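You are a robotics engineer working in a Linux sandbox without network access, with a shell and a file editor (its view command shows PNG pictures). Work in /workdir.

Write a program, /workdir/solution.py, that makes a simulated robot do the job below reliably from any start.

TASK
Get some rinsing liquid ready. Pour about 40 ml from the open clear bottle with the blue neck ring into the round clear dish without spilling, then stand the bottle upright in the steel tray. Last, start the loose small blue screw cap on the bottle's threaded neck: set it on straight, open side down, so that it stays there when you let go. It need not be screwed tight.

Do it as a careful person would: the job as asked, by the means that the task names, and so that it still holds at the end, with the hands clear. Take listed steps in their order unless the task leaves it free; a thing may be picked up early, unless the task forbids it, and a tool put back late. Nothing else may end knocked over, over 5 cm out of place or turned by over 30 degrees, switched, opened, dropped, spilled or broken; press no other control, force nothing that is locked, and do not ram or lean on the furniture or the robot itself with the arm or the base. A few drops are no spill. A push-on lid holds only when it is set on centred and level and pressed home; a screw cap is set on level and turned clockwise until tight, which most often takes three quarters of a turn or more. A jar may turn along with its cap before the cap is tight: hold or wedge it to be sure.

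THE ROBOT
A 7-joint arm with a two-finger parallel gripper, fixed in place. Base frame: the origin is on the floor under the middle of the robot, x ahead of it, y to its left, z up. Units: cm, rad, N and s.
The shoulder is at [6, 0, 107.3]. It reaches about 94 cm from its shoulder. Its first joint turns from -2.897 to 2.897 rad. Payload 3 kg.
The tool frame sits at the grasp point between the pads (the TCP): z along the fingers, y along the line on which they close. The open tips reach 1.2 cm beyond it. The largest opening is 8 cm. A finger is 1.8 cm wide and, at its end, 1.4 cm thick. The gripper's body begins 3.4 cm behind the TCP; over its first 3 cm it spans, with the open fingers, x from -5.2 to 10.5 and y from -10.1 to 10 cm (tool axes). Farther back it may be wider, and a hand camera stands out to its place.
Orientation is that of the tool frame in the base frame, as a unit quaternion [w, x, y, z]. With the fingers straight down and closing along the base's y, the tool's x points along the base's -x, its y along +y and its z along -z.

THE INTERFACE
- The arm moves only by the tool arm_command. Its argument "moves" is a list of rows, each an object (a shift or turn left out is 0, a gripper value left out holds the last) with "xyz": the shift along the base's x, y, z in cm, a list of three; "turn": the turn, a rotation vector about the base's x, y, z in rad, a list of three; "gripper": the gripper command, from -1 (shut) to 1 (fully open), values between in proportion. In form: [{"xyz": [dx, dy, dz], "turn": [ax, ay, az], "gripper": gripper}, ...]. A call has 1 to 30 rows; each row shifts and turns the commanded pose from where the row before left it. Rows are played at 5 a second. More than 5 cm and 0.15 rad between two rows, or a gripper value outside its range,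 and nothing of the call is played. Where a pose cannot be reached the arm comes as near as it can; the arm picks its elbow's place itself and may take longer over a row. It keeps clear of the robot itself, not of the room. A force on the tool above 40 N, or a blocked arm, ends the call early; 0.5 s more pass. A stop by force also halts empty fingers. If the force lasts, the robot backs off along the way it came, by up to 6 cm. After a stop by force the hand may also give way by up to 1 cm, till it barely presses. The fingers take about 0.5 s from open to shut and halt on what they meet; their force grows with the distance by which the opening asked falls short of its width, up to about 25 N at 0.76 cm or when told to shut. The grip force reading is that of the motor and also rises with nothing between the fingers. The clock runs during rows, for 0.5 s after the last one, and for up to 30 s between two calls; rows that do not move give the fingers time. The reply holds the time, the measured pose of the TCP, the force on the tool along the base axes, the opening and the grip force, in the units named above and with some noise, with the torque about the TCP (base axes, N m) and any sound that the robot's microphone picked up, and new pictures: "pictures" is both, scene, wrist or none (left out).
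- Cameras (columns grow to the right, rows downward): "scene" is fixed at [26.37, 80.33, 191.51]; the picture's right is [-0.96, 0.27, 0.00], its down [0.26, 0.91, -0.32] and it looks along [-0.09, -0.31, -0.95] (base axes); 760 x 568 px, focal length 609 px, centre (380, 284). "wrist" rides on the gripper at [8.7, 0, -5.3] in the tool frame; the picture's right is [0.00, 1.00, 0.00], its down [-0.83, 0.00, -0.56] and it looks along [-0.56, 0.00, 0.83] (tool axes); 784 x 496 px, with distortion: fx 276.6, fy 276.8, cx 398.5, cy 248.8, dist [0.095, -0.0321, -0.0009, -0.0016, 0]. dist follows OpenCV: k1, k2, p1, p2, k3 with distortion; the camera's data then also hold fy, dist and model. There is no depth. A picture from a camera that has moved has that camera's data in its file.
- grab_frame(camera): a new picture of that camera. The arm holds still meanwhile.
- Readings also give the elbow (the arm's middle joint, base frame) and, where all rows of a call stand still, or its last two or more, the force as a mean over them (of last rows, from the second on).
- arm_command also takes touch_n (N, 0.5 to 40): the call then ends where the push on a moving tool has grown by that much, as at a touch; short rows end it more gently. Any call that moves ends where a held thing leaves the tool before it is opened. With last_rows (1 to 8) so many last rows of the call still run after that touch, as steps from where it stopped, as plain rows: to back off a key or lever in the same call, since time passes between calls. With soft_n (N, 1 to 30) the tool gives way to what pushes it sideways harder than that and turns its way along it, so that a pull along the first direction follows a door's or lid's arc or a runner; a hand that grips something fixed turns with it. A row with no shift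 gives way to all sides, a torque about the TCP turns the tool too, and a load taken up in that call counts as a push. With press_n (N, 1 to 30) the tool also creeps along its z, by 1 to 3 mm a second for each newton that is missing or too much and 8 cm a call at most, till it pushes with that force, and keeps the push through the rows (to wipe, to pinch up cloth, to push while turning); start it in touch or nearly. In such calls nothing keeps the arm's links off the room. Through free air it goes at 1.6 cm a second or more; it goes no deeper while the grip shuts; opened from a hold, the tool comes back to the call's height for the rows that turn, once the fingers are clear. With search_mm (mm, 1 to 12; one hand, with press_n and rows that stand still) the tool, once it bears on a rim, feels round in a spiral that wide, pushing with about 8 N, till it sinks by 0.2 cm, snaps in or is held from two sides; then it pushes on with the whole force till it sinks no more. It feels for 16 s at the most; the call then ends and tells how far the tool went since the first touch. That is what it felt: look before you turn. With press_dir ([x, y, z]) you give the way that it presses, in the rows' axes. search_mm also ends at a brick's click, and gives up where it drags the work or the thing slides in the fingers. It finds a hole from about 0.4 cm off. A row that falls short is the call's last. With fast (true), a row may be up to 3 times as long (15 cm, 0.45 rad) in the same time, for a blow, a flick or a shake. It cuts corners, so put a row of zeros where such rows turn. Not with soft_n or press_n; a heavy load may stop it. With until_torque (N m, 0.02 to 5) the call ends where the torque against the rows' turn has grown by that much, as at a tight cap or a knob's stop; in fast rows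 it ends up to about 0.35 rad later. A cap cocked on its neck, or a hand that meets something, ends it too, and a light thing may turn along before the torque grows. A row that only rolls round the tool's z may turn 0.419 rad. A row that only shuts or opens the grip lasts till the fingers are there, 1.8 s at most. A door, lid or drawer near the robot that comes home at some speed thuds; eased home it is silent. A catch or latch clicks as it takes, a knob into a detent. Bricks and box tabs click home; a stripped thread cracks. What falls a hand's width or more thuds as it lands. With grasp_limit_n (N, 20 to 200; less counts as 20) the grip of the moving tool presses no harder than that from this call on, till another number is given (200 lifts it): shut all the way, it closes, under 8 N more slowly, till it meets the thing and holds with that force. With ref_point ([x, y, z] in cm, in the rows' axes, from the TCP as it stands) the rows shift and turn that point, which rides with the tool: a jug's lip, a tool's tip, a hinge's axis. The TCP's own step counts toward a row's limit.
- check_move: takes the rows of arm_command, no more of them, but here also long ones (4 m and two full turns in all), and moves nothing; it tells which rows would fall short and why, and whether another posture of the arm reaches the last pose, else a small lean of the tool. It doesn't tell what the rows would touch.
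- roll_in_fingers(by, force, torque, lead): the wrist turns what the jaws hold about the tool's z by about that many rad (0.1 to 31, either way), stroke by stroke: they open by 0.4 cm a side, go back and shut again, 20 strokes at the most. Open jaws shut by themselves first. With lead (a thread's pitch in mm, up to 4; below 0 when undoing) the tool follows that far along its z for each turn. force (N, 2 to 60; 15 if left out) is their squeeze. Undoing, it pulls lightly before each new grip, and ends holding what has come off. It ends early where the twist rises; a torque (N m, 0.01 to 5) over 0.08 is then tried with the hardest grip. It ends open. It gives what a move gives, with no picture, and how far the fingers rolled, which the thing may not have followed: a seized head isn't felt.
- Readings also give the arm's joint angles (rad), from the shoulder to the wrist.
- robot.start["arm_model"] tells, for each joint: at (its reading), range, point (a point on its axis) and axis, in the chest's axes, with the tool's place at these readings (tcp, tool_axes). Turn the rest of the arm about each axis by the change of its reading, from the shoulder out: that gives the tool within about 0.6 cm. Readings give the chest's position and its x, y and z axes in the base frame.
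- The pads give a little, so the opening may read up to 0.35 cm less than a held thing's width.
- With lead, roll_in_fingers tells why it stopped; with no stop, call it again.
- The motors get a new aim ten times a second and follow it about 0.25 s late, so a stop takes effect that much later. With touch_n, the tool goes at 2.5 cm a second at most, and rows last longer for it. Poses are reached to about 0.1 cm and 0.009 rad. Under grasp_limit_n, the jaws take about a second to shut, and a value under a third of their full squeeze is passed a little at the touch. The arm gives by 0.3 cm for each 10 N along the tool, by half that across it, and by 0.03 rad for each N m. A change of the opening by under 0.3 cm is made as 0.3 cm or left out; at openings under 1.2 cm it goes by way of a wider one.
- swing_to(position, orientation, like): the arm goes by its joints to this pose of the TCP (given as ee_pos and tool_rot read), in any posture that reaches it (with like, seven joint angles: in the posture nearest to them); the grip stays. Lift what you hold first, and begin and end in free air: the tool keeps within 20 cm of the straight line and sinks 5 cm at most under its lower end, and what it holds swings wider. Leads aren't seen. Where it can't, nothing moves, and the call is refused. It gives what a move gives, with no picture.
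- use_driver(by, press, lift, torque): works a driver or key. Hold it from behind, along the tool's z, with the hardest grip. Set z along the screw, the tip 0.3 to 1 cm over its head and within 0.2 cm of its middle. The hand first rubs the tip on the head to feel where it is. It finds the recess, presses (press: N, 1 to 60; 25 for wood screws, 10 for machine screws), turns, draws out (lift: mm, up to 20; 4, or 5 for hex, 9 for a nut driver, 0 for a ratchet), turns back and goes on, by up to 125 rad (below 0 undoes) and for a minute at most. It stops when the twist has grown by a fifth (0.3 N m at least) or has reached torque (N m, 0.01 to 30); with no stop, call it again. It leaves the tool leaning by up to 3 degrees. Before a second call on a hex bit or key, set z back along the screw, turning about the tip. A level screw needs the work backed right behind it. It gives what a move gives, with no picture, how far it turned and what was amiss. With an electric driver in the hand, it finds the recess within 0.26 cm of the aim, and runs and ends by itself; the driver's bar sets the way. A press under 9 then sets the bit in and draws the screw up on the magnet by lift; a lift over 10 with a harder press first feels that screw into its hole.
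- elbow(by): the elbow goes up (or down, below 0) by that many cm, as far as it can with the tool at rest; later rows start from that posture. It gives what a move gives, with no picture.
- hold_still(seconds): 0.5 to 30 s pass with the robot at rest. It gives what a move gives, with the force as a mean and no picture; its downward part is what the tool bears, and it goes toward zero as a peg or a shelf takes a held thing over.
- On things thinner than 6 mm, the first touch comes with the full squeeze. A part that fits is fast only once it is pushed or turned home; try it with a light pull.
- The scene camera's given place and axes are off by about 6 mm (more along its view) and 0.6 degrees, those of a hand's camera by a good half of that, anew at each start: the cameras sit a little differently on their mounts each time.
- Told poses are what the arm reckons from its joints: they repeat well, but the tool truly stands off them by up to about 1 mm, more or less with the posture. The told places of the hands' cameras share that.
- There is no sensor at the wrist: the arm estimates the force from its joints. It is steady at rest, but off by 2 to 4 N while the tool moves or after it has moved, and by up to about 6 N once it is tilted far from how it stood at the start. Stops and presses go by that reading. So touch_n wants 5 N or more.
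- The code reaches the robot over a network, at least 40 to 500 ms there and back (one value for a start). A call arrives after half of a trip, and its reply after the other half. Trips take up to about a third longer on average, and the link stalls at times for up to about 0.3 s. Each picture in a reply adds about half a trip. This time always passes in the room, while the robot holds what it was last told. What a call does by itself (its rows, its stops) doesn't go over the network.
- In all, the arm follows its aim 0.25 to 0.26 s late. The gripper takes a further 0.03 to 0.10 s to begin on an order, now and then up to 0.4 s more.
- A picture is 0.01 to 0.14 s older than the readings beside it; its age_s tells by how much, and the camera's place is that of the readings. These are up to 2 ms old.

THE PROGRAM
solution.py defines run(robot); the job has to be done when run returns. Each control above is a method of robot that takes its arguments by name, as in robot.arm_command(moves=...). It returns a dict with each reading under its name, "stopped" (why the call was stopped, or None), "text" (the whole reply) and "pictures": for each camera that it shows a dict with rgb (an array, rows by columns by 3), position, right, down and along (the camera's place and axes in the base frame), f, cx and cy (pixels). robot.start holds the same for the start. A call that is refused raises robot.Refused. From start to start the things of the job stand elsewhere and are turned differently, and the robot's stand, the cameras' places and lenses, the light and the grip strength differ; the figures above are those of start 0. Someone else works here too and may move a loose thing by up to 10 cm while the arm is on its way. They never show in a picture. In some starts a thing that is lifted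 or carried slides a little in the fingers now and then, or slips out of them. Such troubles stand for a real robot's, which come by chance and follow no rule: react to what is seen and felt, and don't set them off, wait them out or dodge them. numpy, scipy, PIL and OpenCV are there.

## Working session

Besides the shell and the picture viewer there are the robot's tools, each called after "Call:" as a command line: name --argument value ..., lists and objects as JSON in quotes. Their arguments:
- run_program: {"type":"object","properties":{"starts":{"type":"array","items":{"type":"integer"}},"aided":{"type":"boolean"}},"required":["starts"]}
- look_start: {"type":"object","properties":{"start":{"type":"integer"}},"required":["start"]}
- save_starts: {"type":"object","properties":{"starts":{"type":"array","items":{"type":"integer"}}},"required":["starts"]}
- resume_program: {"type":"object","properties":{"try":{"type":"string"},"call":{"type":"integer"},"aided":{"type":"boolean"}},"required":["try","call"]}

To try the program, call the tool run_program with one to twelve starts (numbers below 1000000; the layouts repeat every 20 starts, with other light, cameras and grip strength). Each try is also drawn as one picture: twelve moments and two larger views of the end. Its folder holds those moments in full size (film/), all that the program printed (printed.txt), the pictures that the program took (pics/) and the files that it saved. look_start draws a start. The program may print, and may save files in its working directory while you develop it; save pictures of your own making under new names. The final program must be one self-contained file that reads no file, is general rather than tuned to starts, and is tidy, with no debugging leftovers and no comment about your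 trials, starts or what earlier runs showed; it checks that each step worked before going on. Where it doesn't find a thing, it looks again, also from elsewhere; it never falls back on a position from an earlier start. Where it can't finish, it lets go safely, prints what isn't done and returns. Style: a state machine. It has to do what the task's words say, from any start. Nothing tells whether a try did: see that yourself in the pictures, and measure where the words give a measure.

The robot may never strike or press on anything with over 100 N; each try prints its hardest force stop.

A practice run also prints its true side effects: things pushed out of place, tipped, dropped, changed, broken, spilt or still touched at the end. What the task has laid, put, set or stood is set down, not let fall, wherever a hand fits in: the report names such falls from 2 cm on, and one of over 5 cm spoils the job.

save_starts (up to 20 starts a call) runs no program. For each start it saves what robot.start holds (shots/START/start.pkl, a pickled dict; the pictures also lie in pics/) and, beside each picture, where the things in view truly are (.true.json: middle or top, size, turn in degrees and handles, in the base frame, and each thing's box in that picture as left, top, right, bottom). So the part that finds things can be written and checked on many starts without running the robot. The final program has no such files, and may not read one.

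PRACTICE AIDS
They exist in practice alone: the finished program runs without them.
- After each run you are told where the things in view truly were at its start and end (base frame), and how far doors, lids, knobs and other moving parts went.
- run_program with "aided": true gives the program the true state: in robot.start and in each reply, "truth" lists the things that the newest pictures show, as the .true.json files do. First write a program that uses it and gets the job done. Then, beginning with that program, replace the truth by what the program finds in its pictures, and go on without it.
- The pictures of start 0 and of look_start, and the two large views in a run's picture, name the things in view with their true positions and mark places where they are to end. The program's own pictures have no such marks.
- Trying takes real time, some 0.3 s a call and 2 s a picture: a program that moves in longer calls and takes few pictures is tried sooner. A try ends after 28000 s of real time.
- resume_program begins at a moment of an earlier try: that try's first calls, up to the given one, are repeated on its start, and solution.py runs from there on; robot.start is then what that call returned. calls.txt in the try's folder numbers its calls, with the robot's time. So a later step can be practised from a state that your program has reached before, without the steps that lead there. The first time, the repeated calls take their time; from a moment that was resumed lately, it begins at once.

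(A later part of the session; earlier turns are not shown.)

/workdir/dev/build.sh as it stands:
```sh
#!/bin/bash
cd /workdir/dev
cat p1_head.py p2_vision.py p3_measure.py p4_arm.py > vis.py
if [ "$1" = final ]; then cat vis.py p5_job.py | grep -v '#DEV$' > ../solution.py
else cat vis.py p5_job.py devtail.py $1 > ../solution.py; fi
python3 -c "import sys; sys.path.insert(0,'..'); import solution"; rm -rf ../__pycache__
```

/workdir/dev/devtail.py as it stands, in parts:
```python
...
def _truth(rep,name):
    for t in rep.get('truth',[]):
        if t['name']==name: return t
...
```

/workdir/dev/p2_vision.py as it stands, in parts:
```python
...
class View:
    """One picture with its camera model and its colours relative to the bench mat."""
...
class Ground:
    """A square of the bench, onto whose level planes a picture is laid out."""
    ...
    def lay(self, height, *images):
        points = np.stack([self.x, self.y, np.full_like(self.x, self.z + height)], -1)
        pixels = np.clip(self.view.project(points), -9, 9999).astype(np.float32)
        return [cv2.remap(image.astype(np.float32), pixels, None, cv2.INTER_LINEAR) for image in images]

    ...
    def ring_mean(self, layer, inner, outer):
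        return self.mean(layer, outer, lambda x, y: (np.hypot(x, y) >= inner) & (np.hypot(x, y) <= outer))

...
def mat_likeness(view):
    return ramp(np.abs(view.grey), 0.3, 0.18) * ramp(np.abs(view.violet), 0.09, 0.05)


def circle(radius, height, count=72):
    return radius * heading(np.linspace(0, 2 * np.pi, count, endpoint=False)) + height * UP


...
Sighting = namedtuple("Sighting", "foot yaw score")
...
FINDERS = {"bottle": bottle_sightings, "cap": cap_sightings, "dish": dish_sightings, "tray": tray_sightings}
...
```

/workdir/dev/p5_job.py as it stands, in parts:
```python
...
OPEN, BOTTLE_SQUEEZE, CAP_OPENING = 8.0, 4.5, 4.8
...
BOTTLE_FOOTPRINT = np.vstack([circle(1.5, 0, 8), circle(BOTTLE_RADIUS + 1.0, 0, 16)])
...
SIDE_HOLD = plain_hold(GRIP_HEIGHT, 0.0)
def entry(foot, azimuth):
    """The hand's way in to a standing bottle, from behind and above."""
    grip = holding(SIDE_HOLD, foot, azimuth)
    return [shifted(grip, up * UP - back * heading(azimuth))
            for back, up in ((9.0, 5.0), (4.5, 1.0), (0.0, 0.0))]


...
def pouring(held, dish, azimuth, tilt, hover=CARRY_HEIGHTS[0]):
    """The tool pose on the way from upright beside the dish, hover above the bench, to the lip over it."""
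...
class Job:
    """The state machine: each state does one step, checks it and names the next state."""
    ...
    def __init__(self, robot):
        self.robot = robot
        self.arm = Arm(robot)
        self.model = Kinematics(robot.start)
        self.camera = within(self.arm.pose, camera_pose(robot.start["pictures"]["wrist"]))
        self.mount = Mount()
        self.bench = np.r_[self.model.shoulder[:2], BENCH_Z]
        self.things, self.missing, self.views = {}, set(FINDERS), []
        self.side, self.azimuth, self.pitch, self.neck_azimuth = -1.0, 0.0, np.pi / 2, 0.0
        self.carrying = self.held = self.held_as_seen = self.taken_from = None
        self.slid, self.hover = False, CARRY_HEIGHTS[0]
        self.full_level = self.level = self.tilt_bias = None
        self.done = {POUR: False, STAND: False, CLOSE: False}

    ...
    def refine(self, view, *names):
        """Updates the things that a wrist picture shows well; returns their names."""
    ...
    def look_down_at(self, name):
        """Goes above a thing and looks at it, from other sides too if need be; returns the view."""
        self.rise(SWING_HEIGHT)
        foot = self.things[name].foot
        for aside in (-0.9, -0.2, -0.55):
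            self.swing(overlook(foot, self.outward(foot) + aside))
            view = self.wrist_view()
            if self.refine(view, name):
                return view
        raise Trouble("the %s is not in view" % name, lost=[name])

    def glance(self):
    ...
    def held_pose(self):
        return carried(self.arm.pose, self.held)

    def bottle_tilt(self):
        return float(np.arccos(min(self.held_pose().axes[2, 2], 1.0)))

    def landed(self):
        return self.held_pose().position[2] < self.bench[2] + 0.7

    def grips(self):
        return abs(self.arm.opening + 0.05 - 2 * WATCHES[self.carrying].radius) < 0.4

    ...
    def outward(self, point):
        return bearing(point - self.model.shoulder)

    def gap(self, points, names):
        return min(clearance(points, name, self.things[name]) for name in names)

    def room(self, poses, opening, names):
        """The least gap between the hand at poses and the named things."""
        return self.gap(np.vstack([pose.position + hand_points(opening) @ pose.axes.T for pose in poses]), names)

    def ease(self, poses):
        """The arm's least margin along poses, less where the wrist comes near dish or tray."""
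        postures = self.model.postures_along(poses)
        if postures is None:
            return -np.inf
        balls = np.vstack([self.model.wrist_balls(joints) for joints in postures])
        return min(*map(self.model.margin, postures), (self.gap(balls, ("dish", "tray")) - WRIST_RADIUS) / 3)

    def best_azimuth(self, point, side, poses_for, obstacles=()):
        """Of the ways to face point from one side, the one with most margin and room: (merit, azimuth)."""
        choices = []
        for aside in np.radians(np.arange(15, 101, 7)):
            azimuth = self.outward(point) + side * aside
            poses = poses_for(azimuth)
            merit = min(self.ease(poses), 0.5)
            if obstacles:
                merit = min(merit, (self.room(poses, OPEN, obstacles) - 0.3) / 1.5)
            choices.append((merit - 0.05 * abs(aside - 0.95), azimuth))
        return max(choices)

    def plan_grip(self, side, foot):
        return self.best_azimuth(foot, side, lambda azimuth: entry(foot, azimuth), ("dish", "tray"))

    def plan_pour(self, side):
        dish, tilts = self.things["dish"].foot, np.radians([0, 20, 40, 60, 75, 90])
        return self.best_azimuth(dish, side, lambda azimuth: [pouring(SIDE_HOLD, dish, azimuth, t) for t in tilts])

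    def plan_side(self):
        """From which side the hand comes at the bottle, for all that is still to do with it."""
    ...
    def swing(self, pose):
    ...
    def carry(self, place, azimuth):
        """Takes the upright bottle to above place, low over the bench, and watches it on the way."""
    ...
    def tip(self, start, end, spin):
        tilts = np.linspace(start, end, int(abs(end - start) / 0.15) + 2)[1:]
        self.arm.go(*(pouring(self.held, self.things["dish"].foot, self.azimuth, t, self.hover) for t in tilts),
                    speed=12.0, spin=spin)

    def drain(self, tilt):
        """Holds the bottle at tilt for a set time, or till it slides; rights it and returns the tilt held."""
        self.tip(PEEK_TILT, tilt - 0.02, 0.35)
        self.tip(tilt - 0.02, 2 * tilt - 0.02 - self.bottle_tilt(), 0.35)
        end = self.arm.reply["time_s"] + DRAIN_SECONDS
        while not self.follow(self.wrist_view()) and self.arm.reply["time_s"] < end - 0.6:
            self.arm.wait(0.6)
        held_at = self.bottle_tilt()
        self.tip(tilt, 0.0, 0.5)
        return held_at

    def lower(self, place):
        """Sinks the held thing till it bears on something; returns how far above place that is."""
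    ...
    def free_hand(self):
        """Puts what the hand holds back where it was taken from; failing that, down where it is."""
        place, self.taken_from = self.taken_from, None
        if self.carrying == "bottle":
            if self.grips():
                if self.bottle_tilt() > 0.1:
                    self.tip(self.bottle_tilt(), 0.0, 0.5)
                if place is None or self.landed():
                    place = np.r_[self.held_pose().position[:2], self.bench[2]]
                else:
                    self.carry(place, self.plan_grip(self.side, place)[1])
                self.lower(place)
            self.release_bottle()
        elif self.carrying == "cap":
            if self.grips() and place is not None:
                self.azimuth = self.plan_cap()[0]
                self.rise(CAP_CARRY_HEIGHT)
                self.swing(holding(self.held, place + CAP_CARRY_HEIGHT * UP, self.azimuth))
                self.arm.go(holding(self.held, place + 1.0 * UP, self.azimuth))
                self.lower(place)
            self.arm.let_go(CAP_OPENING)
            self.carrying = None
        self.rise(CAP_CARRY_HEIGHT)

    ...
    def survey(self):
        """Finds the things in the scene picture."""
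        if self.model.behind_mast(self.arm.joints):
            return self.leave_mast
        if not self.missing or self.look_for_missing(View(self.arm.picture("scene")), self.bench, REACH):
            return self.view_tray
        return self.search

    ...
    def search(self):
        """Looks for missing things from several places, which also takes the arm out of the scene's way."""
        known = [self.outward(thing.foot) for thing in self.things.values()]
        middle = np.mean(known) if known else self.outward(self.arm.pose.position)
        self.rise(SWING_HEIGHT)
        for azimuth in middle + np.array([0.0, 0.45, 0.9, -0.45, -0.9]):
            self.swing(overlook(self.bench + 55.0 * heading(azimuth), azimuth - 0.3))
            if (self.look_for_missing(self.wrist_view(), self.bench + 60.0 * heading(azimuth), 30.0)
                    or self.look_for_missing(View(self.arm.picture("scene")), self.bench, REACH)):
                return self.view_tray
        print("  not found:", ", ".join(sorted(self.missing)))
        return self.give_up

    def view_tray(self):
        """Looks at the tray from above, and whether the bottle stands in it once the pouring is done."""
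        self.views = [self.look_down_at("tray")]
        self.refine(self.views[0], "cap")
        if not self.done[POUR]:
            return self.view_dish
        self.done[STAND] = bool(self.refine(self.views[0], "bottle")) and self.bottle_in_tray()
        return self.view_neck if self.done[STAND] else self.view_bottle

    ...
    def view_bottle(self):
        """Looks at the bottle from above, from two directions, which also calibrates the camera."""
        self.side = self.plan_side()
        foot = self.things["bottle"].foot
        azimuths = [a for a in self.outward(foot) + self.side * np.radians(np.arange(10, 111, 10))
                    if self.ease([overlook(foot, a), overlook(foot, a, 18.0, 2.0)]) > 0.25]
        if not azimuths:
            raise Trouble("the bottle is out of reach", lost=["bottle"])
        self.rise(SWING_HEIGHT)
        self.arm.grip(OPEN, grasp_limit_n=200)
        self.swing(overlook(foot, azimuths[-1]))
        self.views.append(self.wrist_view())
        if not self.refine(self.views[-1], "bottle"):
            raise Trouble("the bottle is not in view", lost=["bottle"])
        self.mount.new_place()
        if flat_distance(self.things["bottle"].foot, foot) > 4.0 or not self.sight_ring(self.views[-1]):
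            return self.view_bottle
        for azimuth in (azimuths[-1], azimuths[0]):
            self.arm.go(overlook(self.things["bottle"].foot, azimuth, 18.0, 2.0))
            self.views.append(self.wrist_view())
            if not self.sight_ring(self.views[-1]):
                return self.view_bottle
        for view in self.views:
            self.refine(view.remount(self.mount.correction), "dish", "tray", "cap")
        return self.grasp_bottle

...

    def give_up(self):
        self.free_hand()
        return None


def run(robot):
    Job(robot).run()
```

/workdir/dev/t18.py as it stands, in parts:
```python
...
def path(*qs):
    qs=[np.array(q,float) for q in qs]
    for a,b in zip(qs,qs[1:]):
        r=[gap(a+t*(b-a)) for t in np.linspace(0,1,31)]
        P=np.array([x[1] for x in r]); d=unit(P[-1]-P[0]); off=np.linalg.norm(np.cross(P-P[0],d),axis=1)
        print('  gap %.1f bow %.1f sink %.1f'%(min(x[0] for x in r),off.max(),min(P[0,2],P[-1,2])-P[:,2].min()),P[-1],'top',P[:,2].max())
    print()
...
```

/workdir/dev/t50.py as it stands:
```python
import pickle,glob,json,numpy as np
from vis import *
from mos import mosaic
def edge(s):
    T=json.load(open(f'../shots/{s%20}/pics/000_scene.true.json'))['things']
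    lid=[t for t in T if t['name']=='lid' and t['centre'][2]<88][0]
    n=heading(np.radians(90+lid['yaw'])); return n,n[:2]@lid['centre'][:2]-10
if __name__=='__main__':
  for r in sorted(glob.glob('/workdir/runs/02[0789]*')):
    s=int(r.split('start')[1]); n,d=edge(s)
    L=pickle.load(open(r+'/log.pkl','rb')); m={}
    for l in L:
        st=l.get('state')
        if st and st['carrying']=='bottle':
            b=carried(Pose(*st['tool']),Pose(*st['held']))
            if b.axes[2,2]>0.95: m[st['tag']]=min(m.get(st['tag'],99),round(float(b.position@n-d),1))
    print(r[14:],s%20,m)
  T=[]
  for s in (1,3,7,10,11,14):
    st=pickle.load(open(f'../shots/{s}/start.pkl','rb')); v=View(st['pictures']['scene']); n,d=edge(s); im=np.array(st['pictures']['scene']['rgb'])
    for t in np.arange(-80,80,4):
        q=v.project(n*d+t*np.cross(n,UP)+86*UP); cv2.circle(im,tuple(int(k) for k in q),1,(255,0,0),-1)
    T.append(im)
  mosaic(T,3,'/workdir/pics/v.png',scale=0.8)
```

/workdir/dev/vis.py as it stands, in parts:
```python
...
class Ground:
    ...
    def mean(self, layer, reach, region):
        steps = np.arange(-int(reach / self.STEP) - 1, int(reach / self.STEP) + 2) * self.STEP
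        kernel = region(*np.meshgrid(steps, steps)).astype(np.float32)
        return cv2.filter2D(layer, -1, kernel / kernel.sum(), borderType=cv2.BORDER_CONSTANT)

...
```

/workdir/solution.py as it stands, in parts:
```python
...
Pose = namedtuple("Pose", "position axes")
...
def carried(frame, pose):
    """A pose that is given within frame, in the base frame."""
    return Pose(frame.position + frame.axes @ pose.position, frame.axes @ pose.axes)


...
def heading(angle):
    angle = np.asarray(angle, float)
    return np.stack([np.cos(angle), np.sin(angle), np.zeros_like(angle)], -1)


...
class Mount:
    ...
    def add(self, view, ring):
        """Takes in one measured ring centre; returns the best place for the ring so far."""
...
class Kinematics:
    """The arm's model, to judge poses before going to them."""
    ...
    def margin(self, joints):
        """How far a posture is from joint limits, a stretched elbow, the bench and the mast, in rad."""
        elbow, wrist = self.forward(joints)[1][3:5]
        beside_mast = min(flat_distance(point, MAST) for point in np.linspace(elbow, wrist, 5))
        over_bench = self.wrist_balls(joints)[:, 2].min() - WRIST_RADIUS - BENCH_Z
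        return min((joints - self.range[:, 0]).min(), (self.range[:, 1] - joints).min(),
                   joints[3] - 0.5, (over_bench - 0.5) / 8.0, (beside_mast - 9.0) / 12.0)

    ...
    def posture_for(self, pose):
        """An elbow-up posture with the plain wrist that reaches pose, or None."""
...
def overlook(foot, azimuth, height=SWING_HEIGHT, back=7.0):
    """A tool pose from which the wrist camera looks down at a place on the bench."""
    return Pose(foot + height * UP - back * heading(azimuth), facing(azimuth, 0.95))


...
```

View /workdir/pics/v.png

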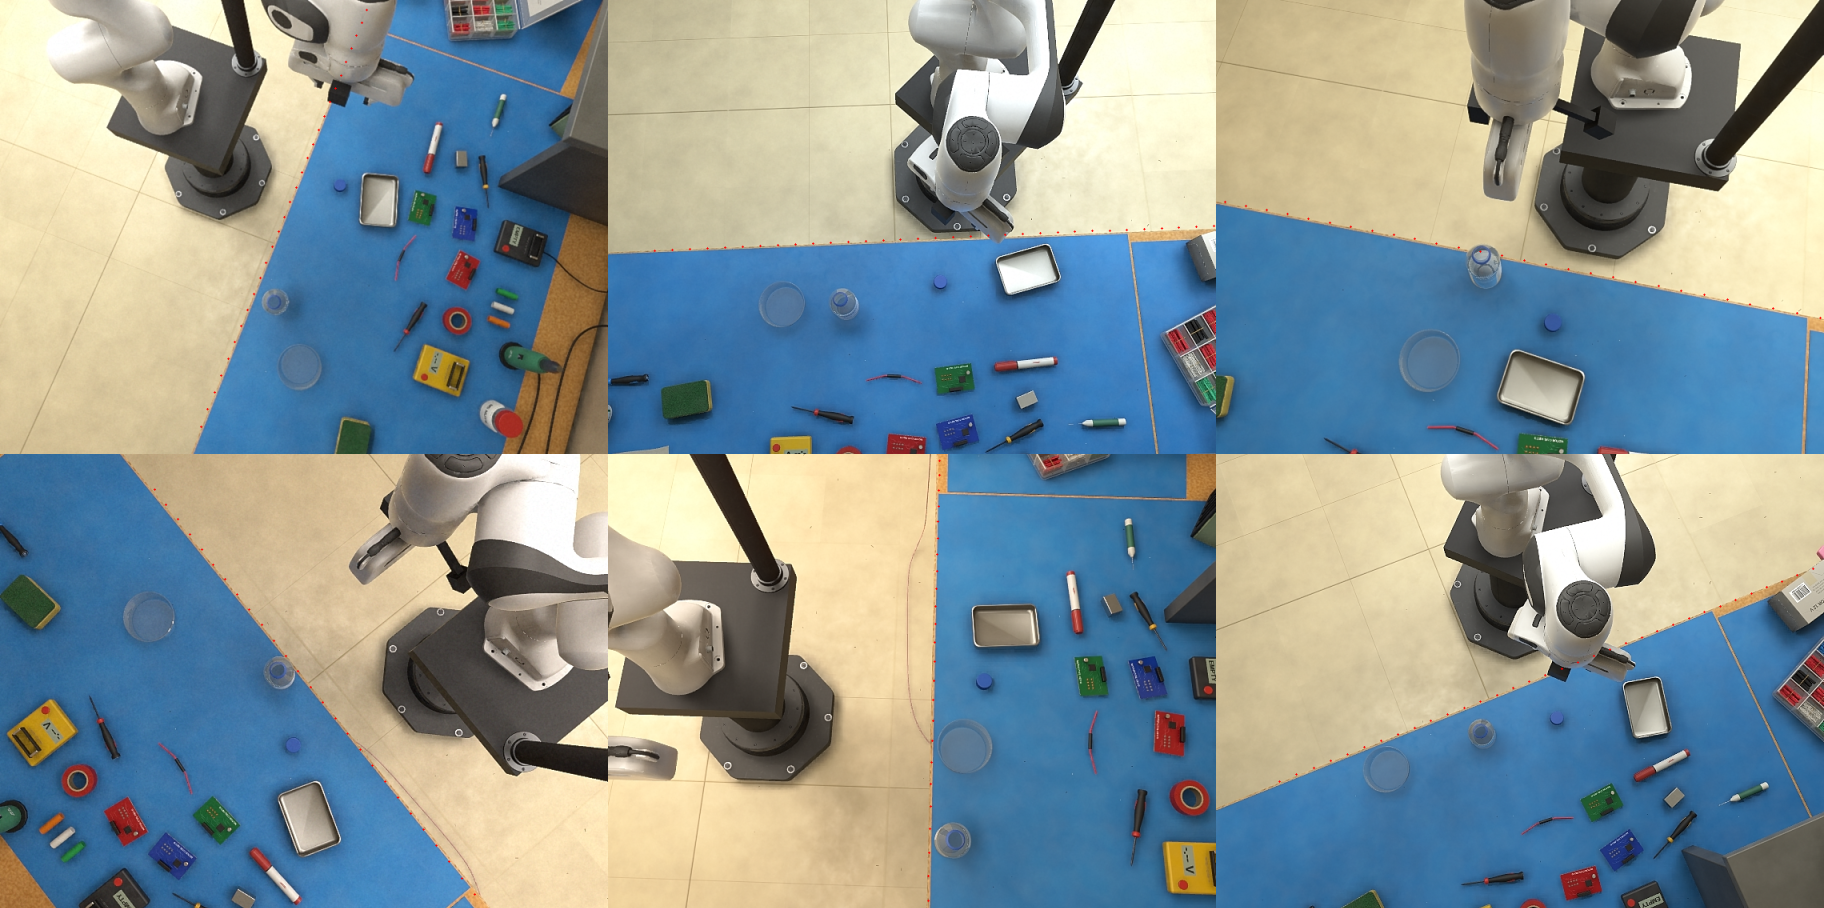

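```bash
cd /workdir/dev; cp p5_job.py p5_v4.py; python3 - <<'E'
s=open('p2_vision.py').read()
s=s.replace('''def circle(radius, height, count=72):''','''def mat_points(view, centre, reach):
    """Places round centre where the picture shows bare mat on all sides."""
    ground = Ground(view, centre, reach)
    mat, = ground.lay(0.0, mat_likeness(view))
    bare = ground.ring_mean(mat, 0, 0.7) > 0.9
    return np.c_[ground.x[bare], ground.y[bare]].astype(np.float32)


def circle(radius, height, count=72):''')
open('p2_vision.py','w').write(s)

s=open('p5_job.py').read()
s=s.replace('''        self.things, self.missing, self.views = {}, set(FINDERS), []
''','''        self.things, self.missing, self.views = {}, set(FINDERS), []
        self.mat = np.zeros((0, 2), np.float32)
''')
s=s.replace('''            if self.refine(view, name):
                return view
''','''            if self.refine(view, name):
                self.mat = cv2.convexHull(np.vstack([self.mat, mat_points(view, foot, 30.0)]))[:, 0]
                return view
''')
s=s.replace('''    def room(self, poses, opening, names):''','''    def footing(self, place):
        """How far a place lies within the bench's edge."""
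        return cv2.pointPolygonTest(self.mat, (float(place[0]), float(place[1])), True)

    def can_stand(self, place):
        """Whether the held bottle may be let go at a place right under it."""
        free = not self.missing and self.gap(place + BOTTLE_FOOTPRINT, ("dish", "tray", "cap")) > 0.5
        return self.footing(place) > 1.0 and (free or self.landed())

    def room(self, poses, opening, names):''')
s=s.replace('''    def best_azimuth(self, point, side, poses_for, obstacles=()):
        """Of the ways to face point from one side, the one with most margin and room: (merit, azimuth)."""
        choices = []
        for aside in np.radians(np.arange(15, 101, 7)):
            azimuth = self.outward(point) + side * aside
            poses = poses_for(azimuth)
            merit = min(self.ease(poses), 0.5)
            if obstacles:
                merit = min(merit, (self.room(poses, OPEN, obstacles) - 0.3) / 1.5)
            choices.append((merit - 0.05 * abs(aside - 0.95), azimuth))
        return max(choices)

    def plan_grip(self, side, foot):
        return self.best_azimuth(foot, side, lambda azimuth: entry(foot, azimuth), ("dish", "tray"))

    def plan_pour(self, side):
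        dish, tilts = self.things["dish"].foot, np.radians([0, 20, 40, 60, 75, 90])
        return self.best_azimuth(dish, side, lambda azimuth: [pouring(SIDE_HOLD, dish, azimuth, t) for t in tilts])
''','''    def best_azimuth(self, point, side, merit):
        """Of the ways to face point from one side, the best one: (merit, azimuth)."""
        asides = np.radians(np.arange(15, 101, 7))
        return max((min(merit(azimuth), 0.5) - 0.05 * abs(aside - 0.95), azimuth)
                   for aside, azimuth in zip(asides, self.outward(point) + side * asides))

    def plan_grip(self, side, foot):
        """The way in to a standing bottle with most margin and room."""
        def merit(azimuth):
            poses = entry(foot, azimuth)
            return min(self.ease(poses), (self.room(poses, OPEN, ("dish", "tray")) - 0.3) / 1.5)
        return self.best_azimuth(foot, side, merit)

    def plan_pour(self, side):
        """The way to pour with most margin that keeps the upright bottle over the bench, if it can."""
        def merit(azimuth):
            poses = [pouring(SIDE_HOLD, dish, azimuth, tilt) for tilt in np.radians([0, 20, 40, 60, 75, 90])]
            return min(self.ease(poses), 0.06 + max(self.footing(poses[0].position), 0.0) / 10)
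        dish = self.things["dish"].foot
        return self.best_azimuth(dish, side, merit)
''')
s=s.replace('''        """Puts what the hand holds back where it was taken from; failing that, down where it is."""
        place, self.taken_from = self.taken_from, None
        if self.carrying == "bottle":
            if self.grips():
                if self.bottle_tilt() > 0.1:
                    self.tip(self.bottle_tilt(), 0.0, 0.5)
                if place is None or self.landed():
                    place = np.r_[self.held_pose().position[:2], self.bench[2]]
                else:
                    self.carry(place, self.plan_grip(self.side, place)[1])
                self.lower(place)
''','''        """Puts what the hand holds back where it was taken from, unless it is the bottle and can stand here."""
        place = self.taken_from
        if self.carrying == "bottle":
            if self.grips():
                if self.bottle_tilt() > 0.1:
                    self.tip(self.bottle_tilt(), 0.0, 0.5)
                below = np.r_[self.held_pose().position[:2], self.bench[2]]
                if place is None or self.can_stand(below):
                    place = below
                else:
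                    self.carry(place, self.plan_grip(self.side, place)[1])
                self.lower(place)
''')
s=s.replace('''    def give_up(self):
        self.free_hand()
        return None
''','''    def give_up(self):
        """Frees the hand; if putting the thing back fails, the next visit sets it down on the spot."""
        try:
            self.free_hand()
        finally:
            self.taken_from = None
        return None
''')
open('p5_job.py','w').write(s)
E
./build.sh; grep -n "search" -A3 ../runs/030_start51/full.txt | head -20; sed -n 76,100p ../runs/030_start51/calls.txt | tr '\n' '|'; cat > t51.py <<'E'
import pickle,glob,sys,numpy as np
sys.path.insert(0,'..')
import solution as S
from solution import *
from t50 import edge
np.set_printoptions(precision=2,suppress=True,linewidth=190)
class R: pass
seen=set()
for r in sorted(glob.glob('/workdir/runs/02[0789]*'))[::-1]:
    s=int(r.split('start')[1]); n,d=edge(s)
    if s%20 in seen and s%20 not in (8,11): continue
    seen.add(s%20)
    L=pickle.load(open(r+'/log.pkl','rb')); rb=R(); rb.start=L[0]; j=Job(rb)
    for l in L:
        st=l.get('state')
        if not st: continue
        if st['tag'] in('view_tray','view_dish') and 'wrist' in l['pictures']:
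            v=View(l['pictures']['wrist'],st['mount'],carried(Pose(*st['tool']),j.camera))
            j.mat=cv2.convexHull(np.vstack([j.mat,mat_points(v,st['things'][st['tag'][5:]][0],30.)]))[:,0]
        if st['tag']=='grasp_bottle': j.things={k:Sighting(*x) for k,x in st['things'].items()}; break
    out=[]
    for k,t in j.things.items(): out.append('%s %.1f/%.1f'%(k[0],j.footing(t.foot),t.foot@n-d))
    import io,contextlib
    with contextlib.redirect_stdout(io.StringIO()) as b: side=j.plan_side()
    m,a=j.plan_pour(side); p=pouring(SIDE_HOLD,j.things['dish'].foot,a,0).position
    print(r[14:],s%20,' '.join(out),'| side',side,'merit %.2f aside %.0f rest %.1f/%.1f'%(m,np.degrees(a-j.outward(j.things['dish'].foot)),j.footing(p),p@n-d),b.getvalue().replace('\n','').replace('    side',''))
E
python3 t51.py; rm -rf ../__pycache__
```

```text
126:155 s: search
127-  trouble: it found no way there; nothing moved
128-164 s: recover
129-164 s: survey
130:164 s: search
131-  trouble: it found no way there; nothing moved
132-173 s: recover
133-173 s: survey
134:173 s: search
135-  trouble: it found no way there; nothing moved
136-182 s: recover
137-182 s: survey
138:182 s: search
139-  trouble: it found no way there; nothing moved
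140-190 s: recover
141-190 s: survey
142:190 s: search
143-  trouble: it found no way there; nothing moved
144-199 s: recover
145-199 s: survey
76 146.4 s swing_to|77 146.8 s grab_frame|78 149.1 s swing_to|79 149.4 s grab_frame|80 152.5 s arm_command|81 155.2 s swing_to|82 155.6 s grab_frame|83 156.2 s grab_frame|84 160.5 s swing_to|85 160.9 s grab_frame|86 161.6 s grab_frame|87 164.3 s swing_to|88 164.7 s grab_frame|89 165.4 s grab_frame|90 166.8 s grab_frame|91 169.2 s swing_to|92 169.6 s grab_frame|93 170.4 s grab_frame|94 172.9 s swing_to|95 173.3 s grab_frame|96 173.9 s grab_frame|97 175.4 s grab_frame|98 177.9 s swing_to|99 178.3 s grab_frame|100 179.0 s grab_frame|029_start53 13 b 14.3/15.0 c 8.8/9.8 d 16.4/16.8 t 21.1/22.0 | side -1.0 merit 0.50 aside -57 rest 17.1/17.6  -1.0 [0.5, 0.44, 0.5] 1.0 [0.5, 0.44, 0.43]
029_start52 12 b 19.6/21.1 c 8.5/10.0 d 13.0/14.5 t 16.1/17.7 | side -1.0 merit 0.46 aside -29 rest 9.1/10.6  -1.0 [0.5, 0.44, 0.46] 1.0 [0.5, 0.44, -0.0]
029_start51 11 b 1.6/3.8 c 8.9/10.1 d 4.9/6.1 t 13.0/14.2 | side -1.0 merit 0.49 aside -71 rest 4.6/5.8  -1.0 [0.35, 0.42, 0.49] 1.0 [0.5, 0.46, 0.35]
029_start50 10 b 2.2/3.3 c 8.7/9.9 d 14.9/16.1 t 15.2/16.4 | side -1.0 merit 0.50 aside -57 rest 16.0/17.1  -1.0 [0.5, 0.43, 0.5] 1.0 [0.5, 0.44, 0.42]
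029_start49 9 b 14.0/16.2 c 8.8/9.9 d 11.8/12.9 t 16.4/17.5 | side 1.0 merit 0.48 aside 78 rest 5.5/6.7  -1.0 [0.11, 0.44, 0.5] 1.0 [0.5, 0.46, 0.48]
029_start48 8 b 10.5/12.2 c 8.3/10.0 d 4.1/6.0 t 11.4/13.1 | side -1.0 merit 0.50 aside -57 rest 5.9/7.7  -1.0 [0.5, 0.43, 0.5] 1.0 [0.5, 0.47, 0.06]
029_start47 7 b 2.8/3.6 c 9.4/10.1 d 19.9/20.6 t 20.4/21.1 | side -1.0 merit 0.50 aside -57 rest 17.3/18.0  -1.0 [0.5, 0.44, 0.5] 1.0 [0.5, 0.44, 0.48]
029_start46 6 b 8.1/9.4 c 8.5/9.9 d 17.8/19.3 t 13.6/15.0 | side -1.0 merit 0.50 aside -50 rest 16.9/18.3  -1.0 [0.5, 0.44, 0.5] 1.0 [0.5, 0.44, 0.42]
029_start45 5 b 22.1/23.8 c 8.5/10.0 d 15.8/17.3 t 13.4/15.0 | side -1.0 merit 0.50 aside -50 rest 14.7/16.3  -1.0 [0.49, 0.42, 0.5] 1.0 [0.5, 0.44, 0.28]
029_start44 4 b 18.4/20.5 c 8.0/10.1 d 16.9/19.2 t 16.4/18.5 | side -1.0 merit 0.50 aside -57 rest 15.3/17.4  -1.0 [0.29, 0.42, 0.5] 1.0 [0.49, 0.44, 0.48]
029_start43 3 b 13.6/14.7 c 8.9/10.1 d 12.8/13.8 t 6.9/8.2 | side -1.0 merit 0.50 aside -57 rest 13.7/14.8  -1.0 [0.5, 0.44, 0.5] 1.0 [0.5, 0.44, 0.47]
029_start42 2 b 6.4/7.6 c 8.8/9.9 d 5.9/7.2 t 19.0/20.1 | side -1.0 merit 0.50 aside -57 rest 5.0/6.2  -1.0 [0.5, 0.44, 0.5] 1.0 [0.5, 0.46, 0.25]
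028_start41 1 b 4.6/5.8 c 8.8/10.1 d 14.4/15.6 t 18.8/20.2 | side -1.0 merit 0.50 aside -57 rest 15.6/16.8  -1.0 [0.5, 0.44, 0.5] 1.0 [0.5, 0.45, 0.42]
028_start40 0 b 18.6/23.0 c 8.0/10.0 d 10.4/12.4 t 8.6/10.7 | side -1.0 merit 0.50 aside -57 rest 9.7/11.7  -1.0 [0.48, 0.35, 0.5] 1.0 [0.34, 0.47, 0.34]
028_start39 19 b 3.4/4.8 c 8.5/9.8 d 7.7/9.1 t 6.3/7.5 | side -1.0 merit 0.50 aside -57 rest 9.8/11.2  -1.0 [0.5, 0.44, 0.5] 1.0 [0.5, 0.44, 0.06]
028_start38 18 b 3.7/5.5 c 8.1/9.9 d 20.1/22.0 t 14.2/16.0 | side -1.0 merit 0.50 aside -50 rest 18.6/20.5  -1.0 [0.5, 0.42, 0.5] 1.0 [0.5, 0.47, 0.42]
028_start37 17 b 17.9/22.8 c 8.5/9.7 d 5.4/6.5 t 9.5/10.7 | side -1.0 merit 0.50 aside -57 rest 6.5/7.6  -1.0 [0.5, 0.39, 0.5] 1.0 [0.5, 0.47, 0.06]
028_start36 16 b 17.9/19.6 c 8.5/10.2 d 24.0/25.8 t 4.1/5.8 | side -1.0 merit 0.42 aside -29 rest 18.9/20.7  -1.0 [0.5, 0.07, 0.42] 1.0 [0.5, 0.44, -inf]
028_start34 14 b 5.9/7.5 c 8.3/9.9 d 4.9/6.7 t 14.0/15.4 | side -1.0 merit 0.50 aside -57 rest 7.2/9.0  -1.0 [0.5, 0.44, 0.5] 1.0 [0.5, 0.49, 0.06]
028_start28 8 b 10.7/12.2 c 8.4/9.9 d 4.3/5.9 t 11.6/13.1 | side -1.0 merit 0.50 aside -57 rest 6.1/7.6  -1.0 [0.5, 0.43, 0.5] 1.0 [0.5, 0.47, 0.06]
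027_start31 11 b -14.0/3.7 c 8.6/10.2 d 1.2/6.1 t 12.5/14.2 | side -1.0 merit 0.48 aside -78 rest 5.5/7.1  -1.0 [0.48, 0.42, 0.48] 1.0 [0.5, 0.44, 0.06]
027_start28 8 b 8.6/12.2 c 8.1/9.9 d -13.7/6.6 t 11.4/13.2 | side -1.0 merit 0.06 aside -57 rest -2.6/8.1  -1.0 [0.5, 0.43, 0.06] 1.0 [0.5, 0.47, 0.06]
020_start8 8 b 10.8/12.2 c 8.7/10.0 d -13.1/5.7 t 12.0/13.3 | side -1.0 merit 0.06 aside -57 rest -2.1/7.4  -1.0 [0.5, 0.43, 0.06] 1.0 [0.5, 0.47, 0.06]
020_start35 15 b 9.3/10.9 c 8.3/10.0 d -20.5/14.2 t 20.1/21.8 | side -1.0 merit 0.06 aside -57 rest -9.4/15.0  -1.0 [0.5, 0.43, 0.06] 1.0 [0.5, 0.44, 0.06]
```

```bash
cd /workdir/dev; python3 - <<'E'
import pickle,sys,numpy as np
sys.path.insert(0,'..')
from solution import *
L=pickle.load(open('/workdir/runs/030_start51/log.pkl','rb'))
m=Kinematics(L[0]); b=np.r_[m.shoulder[:2],86]
for az in np.arange(-1.0,2.8,0.2):
    q=m.posture_for(overlook(b+55*heading(az),az-0.3)); print(round(az,2),None if q is None else (q.round(2),round(m.margin(q),2)))
for i in (81,84): print(L[i]['kw'],L[i]['joint angles'])
E
rm -rf ../__pycache__
```

```text
-1.0 (array([-0.84, -0.5 , -0.09,  2.54, -0.49,  0.57, -2.42]), np.float64(0.5))
-0.8 (array([-0.64, -0.5 , -0.09,  2.54, -0.49,  0.57, -2.42]), np.float64(0.5))
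-0.6 (array([-0.44, -0.5 , -0.09,  2.54, -0.49,  0.57, -2.42]), np.float64(0.5))
-0.4 (array([-0.24, -0.5 , -0.09,  2.54, -0.49,  0.57, -2.42]), np.float64(0.5))
-0.2 (array([-0.04, -0.5 , -0.09,  2.54, -0.49,  0.57, -2.42]), np.float64(0.5))
-0.0 (array([ 0.16, -0.5 , -0.09,  2.54, -0.49,  0.57, -2.42]), np.float64(0.5))
0.2 (array([ 0.36, -0.5 , -0.09,  2.54, -0.49,  0.57, -2.42]), np.float64(0.5))
0.4 (array([ 0.56, -0.5 , -0.09,  2.54, -0.49,  0.57, -2.42]), np.float64(0.5))
0.6 (array([ 0.76, -0.5 , -0.09,  2.54, -0.49,  0.57, -2.42]), np.float64(0.5))
0.8 (array([ 0.96, -0.5 , -0.09,  2.54, -0.49,  0.57, -2.42]), np.float64(0.5))
1.0 (array([ 1.16, -0.5 , -0.09,  2.54, -0.49,  0.57, -2.42]), np.float64(0.5))
1.2 (array([ 1.36, -0.5 , -0.09,  2.54, -0.49,  0.57, -2.42]), np.float64(0.5))
1.4 (array([ 1.56, -0.5 , -0.09,  2.54, -0.49,  0.57, -2.42]), np.float64(0.5))
1.6 (array([ 1.76, -0.5 , -0.09,  2.54, -0.49,  0.57, -2.42]), np.float64(0.5))
1.8 (array([ 1.96, -0.5 , -0.09,  2.54, -0.49,  0.57, -2.42]), np.float64(0.5))
2.0 (array([ 2.16, -0.5 , -0.09,  2.54, -0.49,  0.57, -2.42]), 0.27)
2.2 (array([ 2.36, -0.5 , -0.09,  2.54, -0.49,  0.57, -2.42]), -0.2)
2.4 (array([ 2.56, -0.5 , -0.09,  2.54, -0.49,  0.57, -2.42]), -0.6)
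2.6 (array([ 2.76, -0.5 , -0.09,  2.54, -0.49,  0.57, -2.42]), -0.29)
{'position': [30.267746352425416, 60.67334591941595, 116.01334245893943], 'orientation': [np.float64(0.1231836752735999), np.float64(0.8713377441325801), np.float64(-0.38402901979490206), np.float64(0.279496028149599)], 'like': [1.3742477387524574, 0.5871713576811651, -0.021236195914419283, 1.0294477331000014, -0.5089849327475385, 1.8736585306257072, -1.0245819506758027]} [1.388, 0.585, -0.042, 1.033, -0.499, 1.868, -1.031]
{'position': [13.560754731079342, 47.76376248124059, 115.99743463182094], 'orientation': [np.float64(-0.15588454887519904), np.float64(0.8188626385922807), np.float64(0.48597503177876816), np.float64(0.26266376801395513)], 'like': [1.5357064689476985, -0.5045734436670775, -0.08877987833822328, 2.5414894575088445, -0.49198755579719505, 0.5678451868525826, -2.421646597982007]} [1.524, -0.504, -0.077, 2.543, -0.49, 0.564, -2.423]
```

```bash
cd /workdir/dev; cat > t52.py <<'E'
import pickle,glob,sys,re,numpy as np
from vis import *
E=[]
for r in sorted(glob.glob('/workdir/runs/029*')+glob.glob('/workdir/runs/030*')):
    L=pickle.load(open(r+'/log.pkl','rb')); st=None; seq=[]; aim=None
    for i,l in enumerate(L):
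        st=l.get('state',st)
        if not st or st['carrying']!='bottle' or 'tool_rot' not in l: continue
        w,x,y,z=l['tool_rot']; R=Rotation.from_quat([x,y,z,w]).as_matrix()
        tilt=np.degrees(np.arccos(min(1,(R@st['held'][1])[2,2])))
        if tilt>80:
            mv=l['kw'].get('moves'); d=np.degrees(np.linalg.norm(np.sum([m['turn'] for m in mv],0))) if mv else None
            seq.append('%.2f'%tilt+('(+%.2f)'%d if d and d<5 else ''))
        elif seq: print(r[14:],' '.join(seq)); seq=[]
E
python3 t52.py
```

```text
029_start42 83.56 84.83(+1.29) 84.83 84.83 84.83 84.83
029_start42 84.25 85.85(+1.40) 85.96 85.96 85.96 85.96
029_start43 83.38 85.18(+1.52) 85.18 85.18 85.18
029_start43 84.71 85.79(+1.16) 85.69 85.69 85.69
029_start43 84.71 86.10(+1.26) 86.10 86.10 86.10
029_start44 83.68 84.60(+1.08) 84.60 84.60 84.60 84.60
029_start44 84.47 85.52(+1.20) 85.53 85.53 85.53 85.53
029_start44 84.49 85.87(+1.32) 85.87 85.87 85.87 85.87
029_start45 83.59 84.73(+1.08) 84.73 84.73 84.73 84.73 84.73
029_start45 84.62 85.78(+1.14) 85.78 85.78 85.78 85.78 85.78
029_start46 83.62 84.89(+1.31) 84.89 84.89 84.89 84.89
029_start46 84.53 86.12(+1.33) 86.12 86.12 86.12 86.12
029_start47 83.72 84.67(+1.13) 84.67 84.67 84.67
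029_start47 84.70 85.92(+1.21) 85.92 85.92 85.92
029_start48 83.35 85.17(+1.45) 85.16 85.16 85.16
029_start48 84.72 85.76(+1.01) 85.76 85.76 85.76
029_start49 83.83 84.39(+0.88) 84.39 84.39 84.39
029_start49 84.57 85.14(+0.95) 85.14 85.14 85.14
029_start49 84.48 85.54(+1.05) 85.54 85.54 85.54
029_start50 83.73 84.89(+1.12) 84.88 84.88 84.88 84.88
029_start50 84.42 85.79(+1.32) 85.79 85.79 85.79 85.79
029_start51 83.43 84.96(+1.32) 84.96 84.96 84.96
029_start51 84.82 85.69(+0.94) 85.69 85.69 85.69
029_start52 83.50 84.67(+1.22) 84.69 84.69 84.69 84.69
029_start52 84.65 85.95(+1.27) 85.95 85.95 85.95 85.95
029_start53 83.69 84.84(+1.07) 84.83 84.83 84.83
029_start53 84.84 85.87(+0.97) 85.87 85.87 85.87
030_start42 83.61 84.52(+1.19) 84.52 84.52 84.52 84.52
030_start42 84.77 85.80(+1.04) 85.79 85.79 85.79 85.79
030_start43 83.66 85.06(+1.19) 85.00 85.00 85.00
030_start43 84.58 85.62(+1.11) 85.51 85.51 85.51
030_start43 85.01 85.31(+0.79) 85.30 85.30 85.30
030_start43 84.69 85.71(+1.06) 85.71 85.71 85.71
030_start43 84.85 85.82(+1.08) 85.82 85.82 85.82
030_start44 83.34 84.94(+1.33) 84.94 84.94 84.94 84.94
030_start44 84.48 85.29(+0.98) 85.29 85.29 85.29 85.29
030_start45 83.69 84.49(+1.03) 84.49 84.49 84.49 84.49
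030_start45 84.70 85.63(+1.09) 85.63 85.63 85.63 85.63 85.63
030_start45 84.95 85.86(+0.98) 85.86 85.86 85.86 85.86
030_start46 83.53 84.95(+1.32) 84.84 84.95 84.95 84.95
030_start46 84.51 85.57(+1.24) 85.57 85.57 85.57 85.57
030_start47 83.89 84.78(+1.05) 84.78 84.78 84.78
030_start47 84.68 86.31(+1.33) 86.31 86.31 86.31
030_start48 83.69 84.73(+1.16) 84.73 84.73 84.73
030_start48 84.82 85.63(+0.87) 85.63 85.63 85.63
030_start49 83.58 84.67(+1.18) 84.50 84.50 84.50
030_start49 84.32 85.62(+1.27) 85.62 85.62 85.62
030_start50 83.57 84.72(+1.24) 84.61 84.61 84.61 84.61
030_start50 84.50 85.87(+1.29) 85.87 85.87 85.87 85.87
```

```bash
cd /workdir/dev; python3 t52.py | python3 -c "
import sys,re,numpy as np
R=[]
for l in sys.stdin:
    v=[float(x) for x in re.findall(r'\d+\.\d+',l)]
    first,d,final=v[0],v[2],v[-1]
    R.append((1.146-d,final-first-d))
R=np.array(R); print(R.mean(0),R.std(0),np.polyfit(R[:,0],R[:,1],1))
for g in (0,0.25,0.5,1): print(g,(R[:,1]+(1-g)*R[:,0]).std(),(R[:,1]+(1-g)*R[:,0]).mean())
"
```

```text
[-0.01359184 -0.02755102] [0.15596911 0.18378704] [-0.80885535 -0.03854485]
0 0.13693436532939157 -0.04114285714285699
0.25 0.1339645141274277 -0.03774489795918349
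0.5 0.14206603107184523 -0.03434693877551
1 0.18378703971811122 -0.027551020408163013
```

```bash
cd /workdir/dev; python3 - <<'E'
s=open('p5_job.py').read()
s=s.replace("self.tip(tilt - 0.02, 2 * tilt - 0.02 - self.bottle_tilt(), 0.35)","self.tip(tilt - 0.02, tilt, 0.35)")
s=s.replace('''                self.mat = cv2.convexHull(np.vstack([self.mat, mat_points(view, foot, 30.0)]))[:, 0]
''','''                points = np.vstack([self.mat, self.things[name].foot[:2], mat_points(view, foot, 30.0)])
                self.mat = cv2.convexHull(points.astype(np.float32))[:, 0]
''')
s=s.replace("np.zeros((0, 2), np.float32)","np.zeros((0, 2))")
s=s.replace('''            self.swing(overlook(self.bench + 55.0 * heading(azimuth), azimuth - 0.3))
''','''            pose = overlook(self.bench + 55.0 * heading(azimuth), azimuth - 0.3)
            joints = self.model.posture_for(pose)
            if joints is None or self.model.margin(joints) < 0.1:
                continue
            self.swing(pose)
''')
open('p5_job.py','w').write(s)
s=open('p2_vision.py').read()
s=s.replace("np.c_[ground.x[bare], ground.y[bare]].astype(np.float32)","np.c_[ground.x[bare], ground.y[bare]]")
open('p2_vision.py','w').write(s)
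E
cat > hack.py <<'E'

def _nudge(job,name,d):
    t=job.things[name]; job.things[name]=t._replace(foot=t.foot+np.r_[d,0.0]); print('** HACK',name,d)
def _scenario(job):
    c=np.array(_truth(job.robot.start,'alcohol bottle')['centre'][:2]) if _truth(job.robot.start,'alcohol bottle') else np.zeros(2)
    K={(21.5,57.6):'S',(65.5,18.9):'S',(24.2,73.8):'M',(57.9,26.3):'S',(25.2,53.6):'S',(27.9,57.2):'S',(26.6,71.1):'',(22.5,60.0):'M',(29.3,48.3):'',(41.9,58.7):'c',(16.0,70.5):'S',(78.6,15.2):'S',(26.5,78.0):'S',(17.7,61):'',(57.5,16.8):'S',(26.2,64.6):'S'}
    return min(K.items(),key=lambda kv:np.linalg.norm(c-kv[0]))[1]
def _wrap(name,before):
    f=getattr(Job,name)
    def g(self,*a):
        done=self.__dict__.setdefault('_hacked',set())
        if name not in done:
            done.add(name); before(self,_scenario(self))
        return f(self,*a)
    g.__name__=name; setattr(Job,name,g)
_wrap('pour',lambda j,s:'c' in s and _nudge(j,'dish',[5,-4]))
def _s(j,s):
    if 'S' in s: j.slid=True; print('** HACK slid')
_wrap('drain',_s)
def _m(j,s):
    if 'M' in s: _nudge(j,'cap',[25,3]); j.things['cap']=j.things['cap']; j.glance=lambda:None
_wrap('view_cap',_m)
E
./build.sh hack.py
```

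```text
(no output)
```

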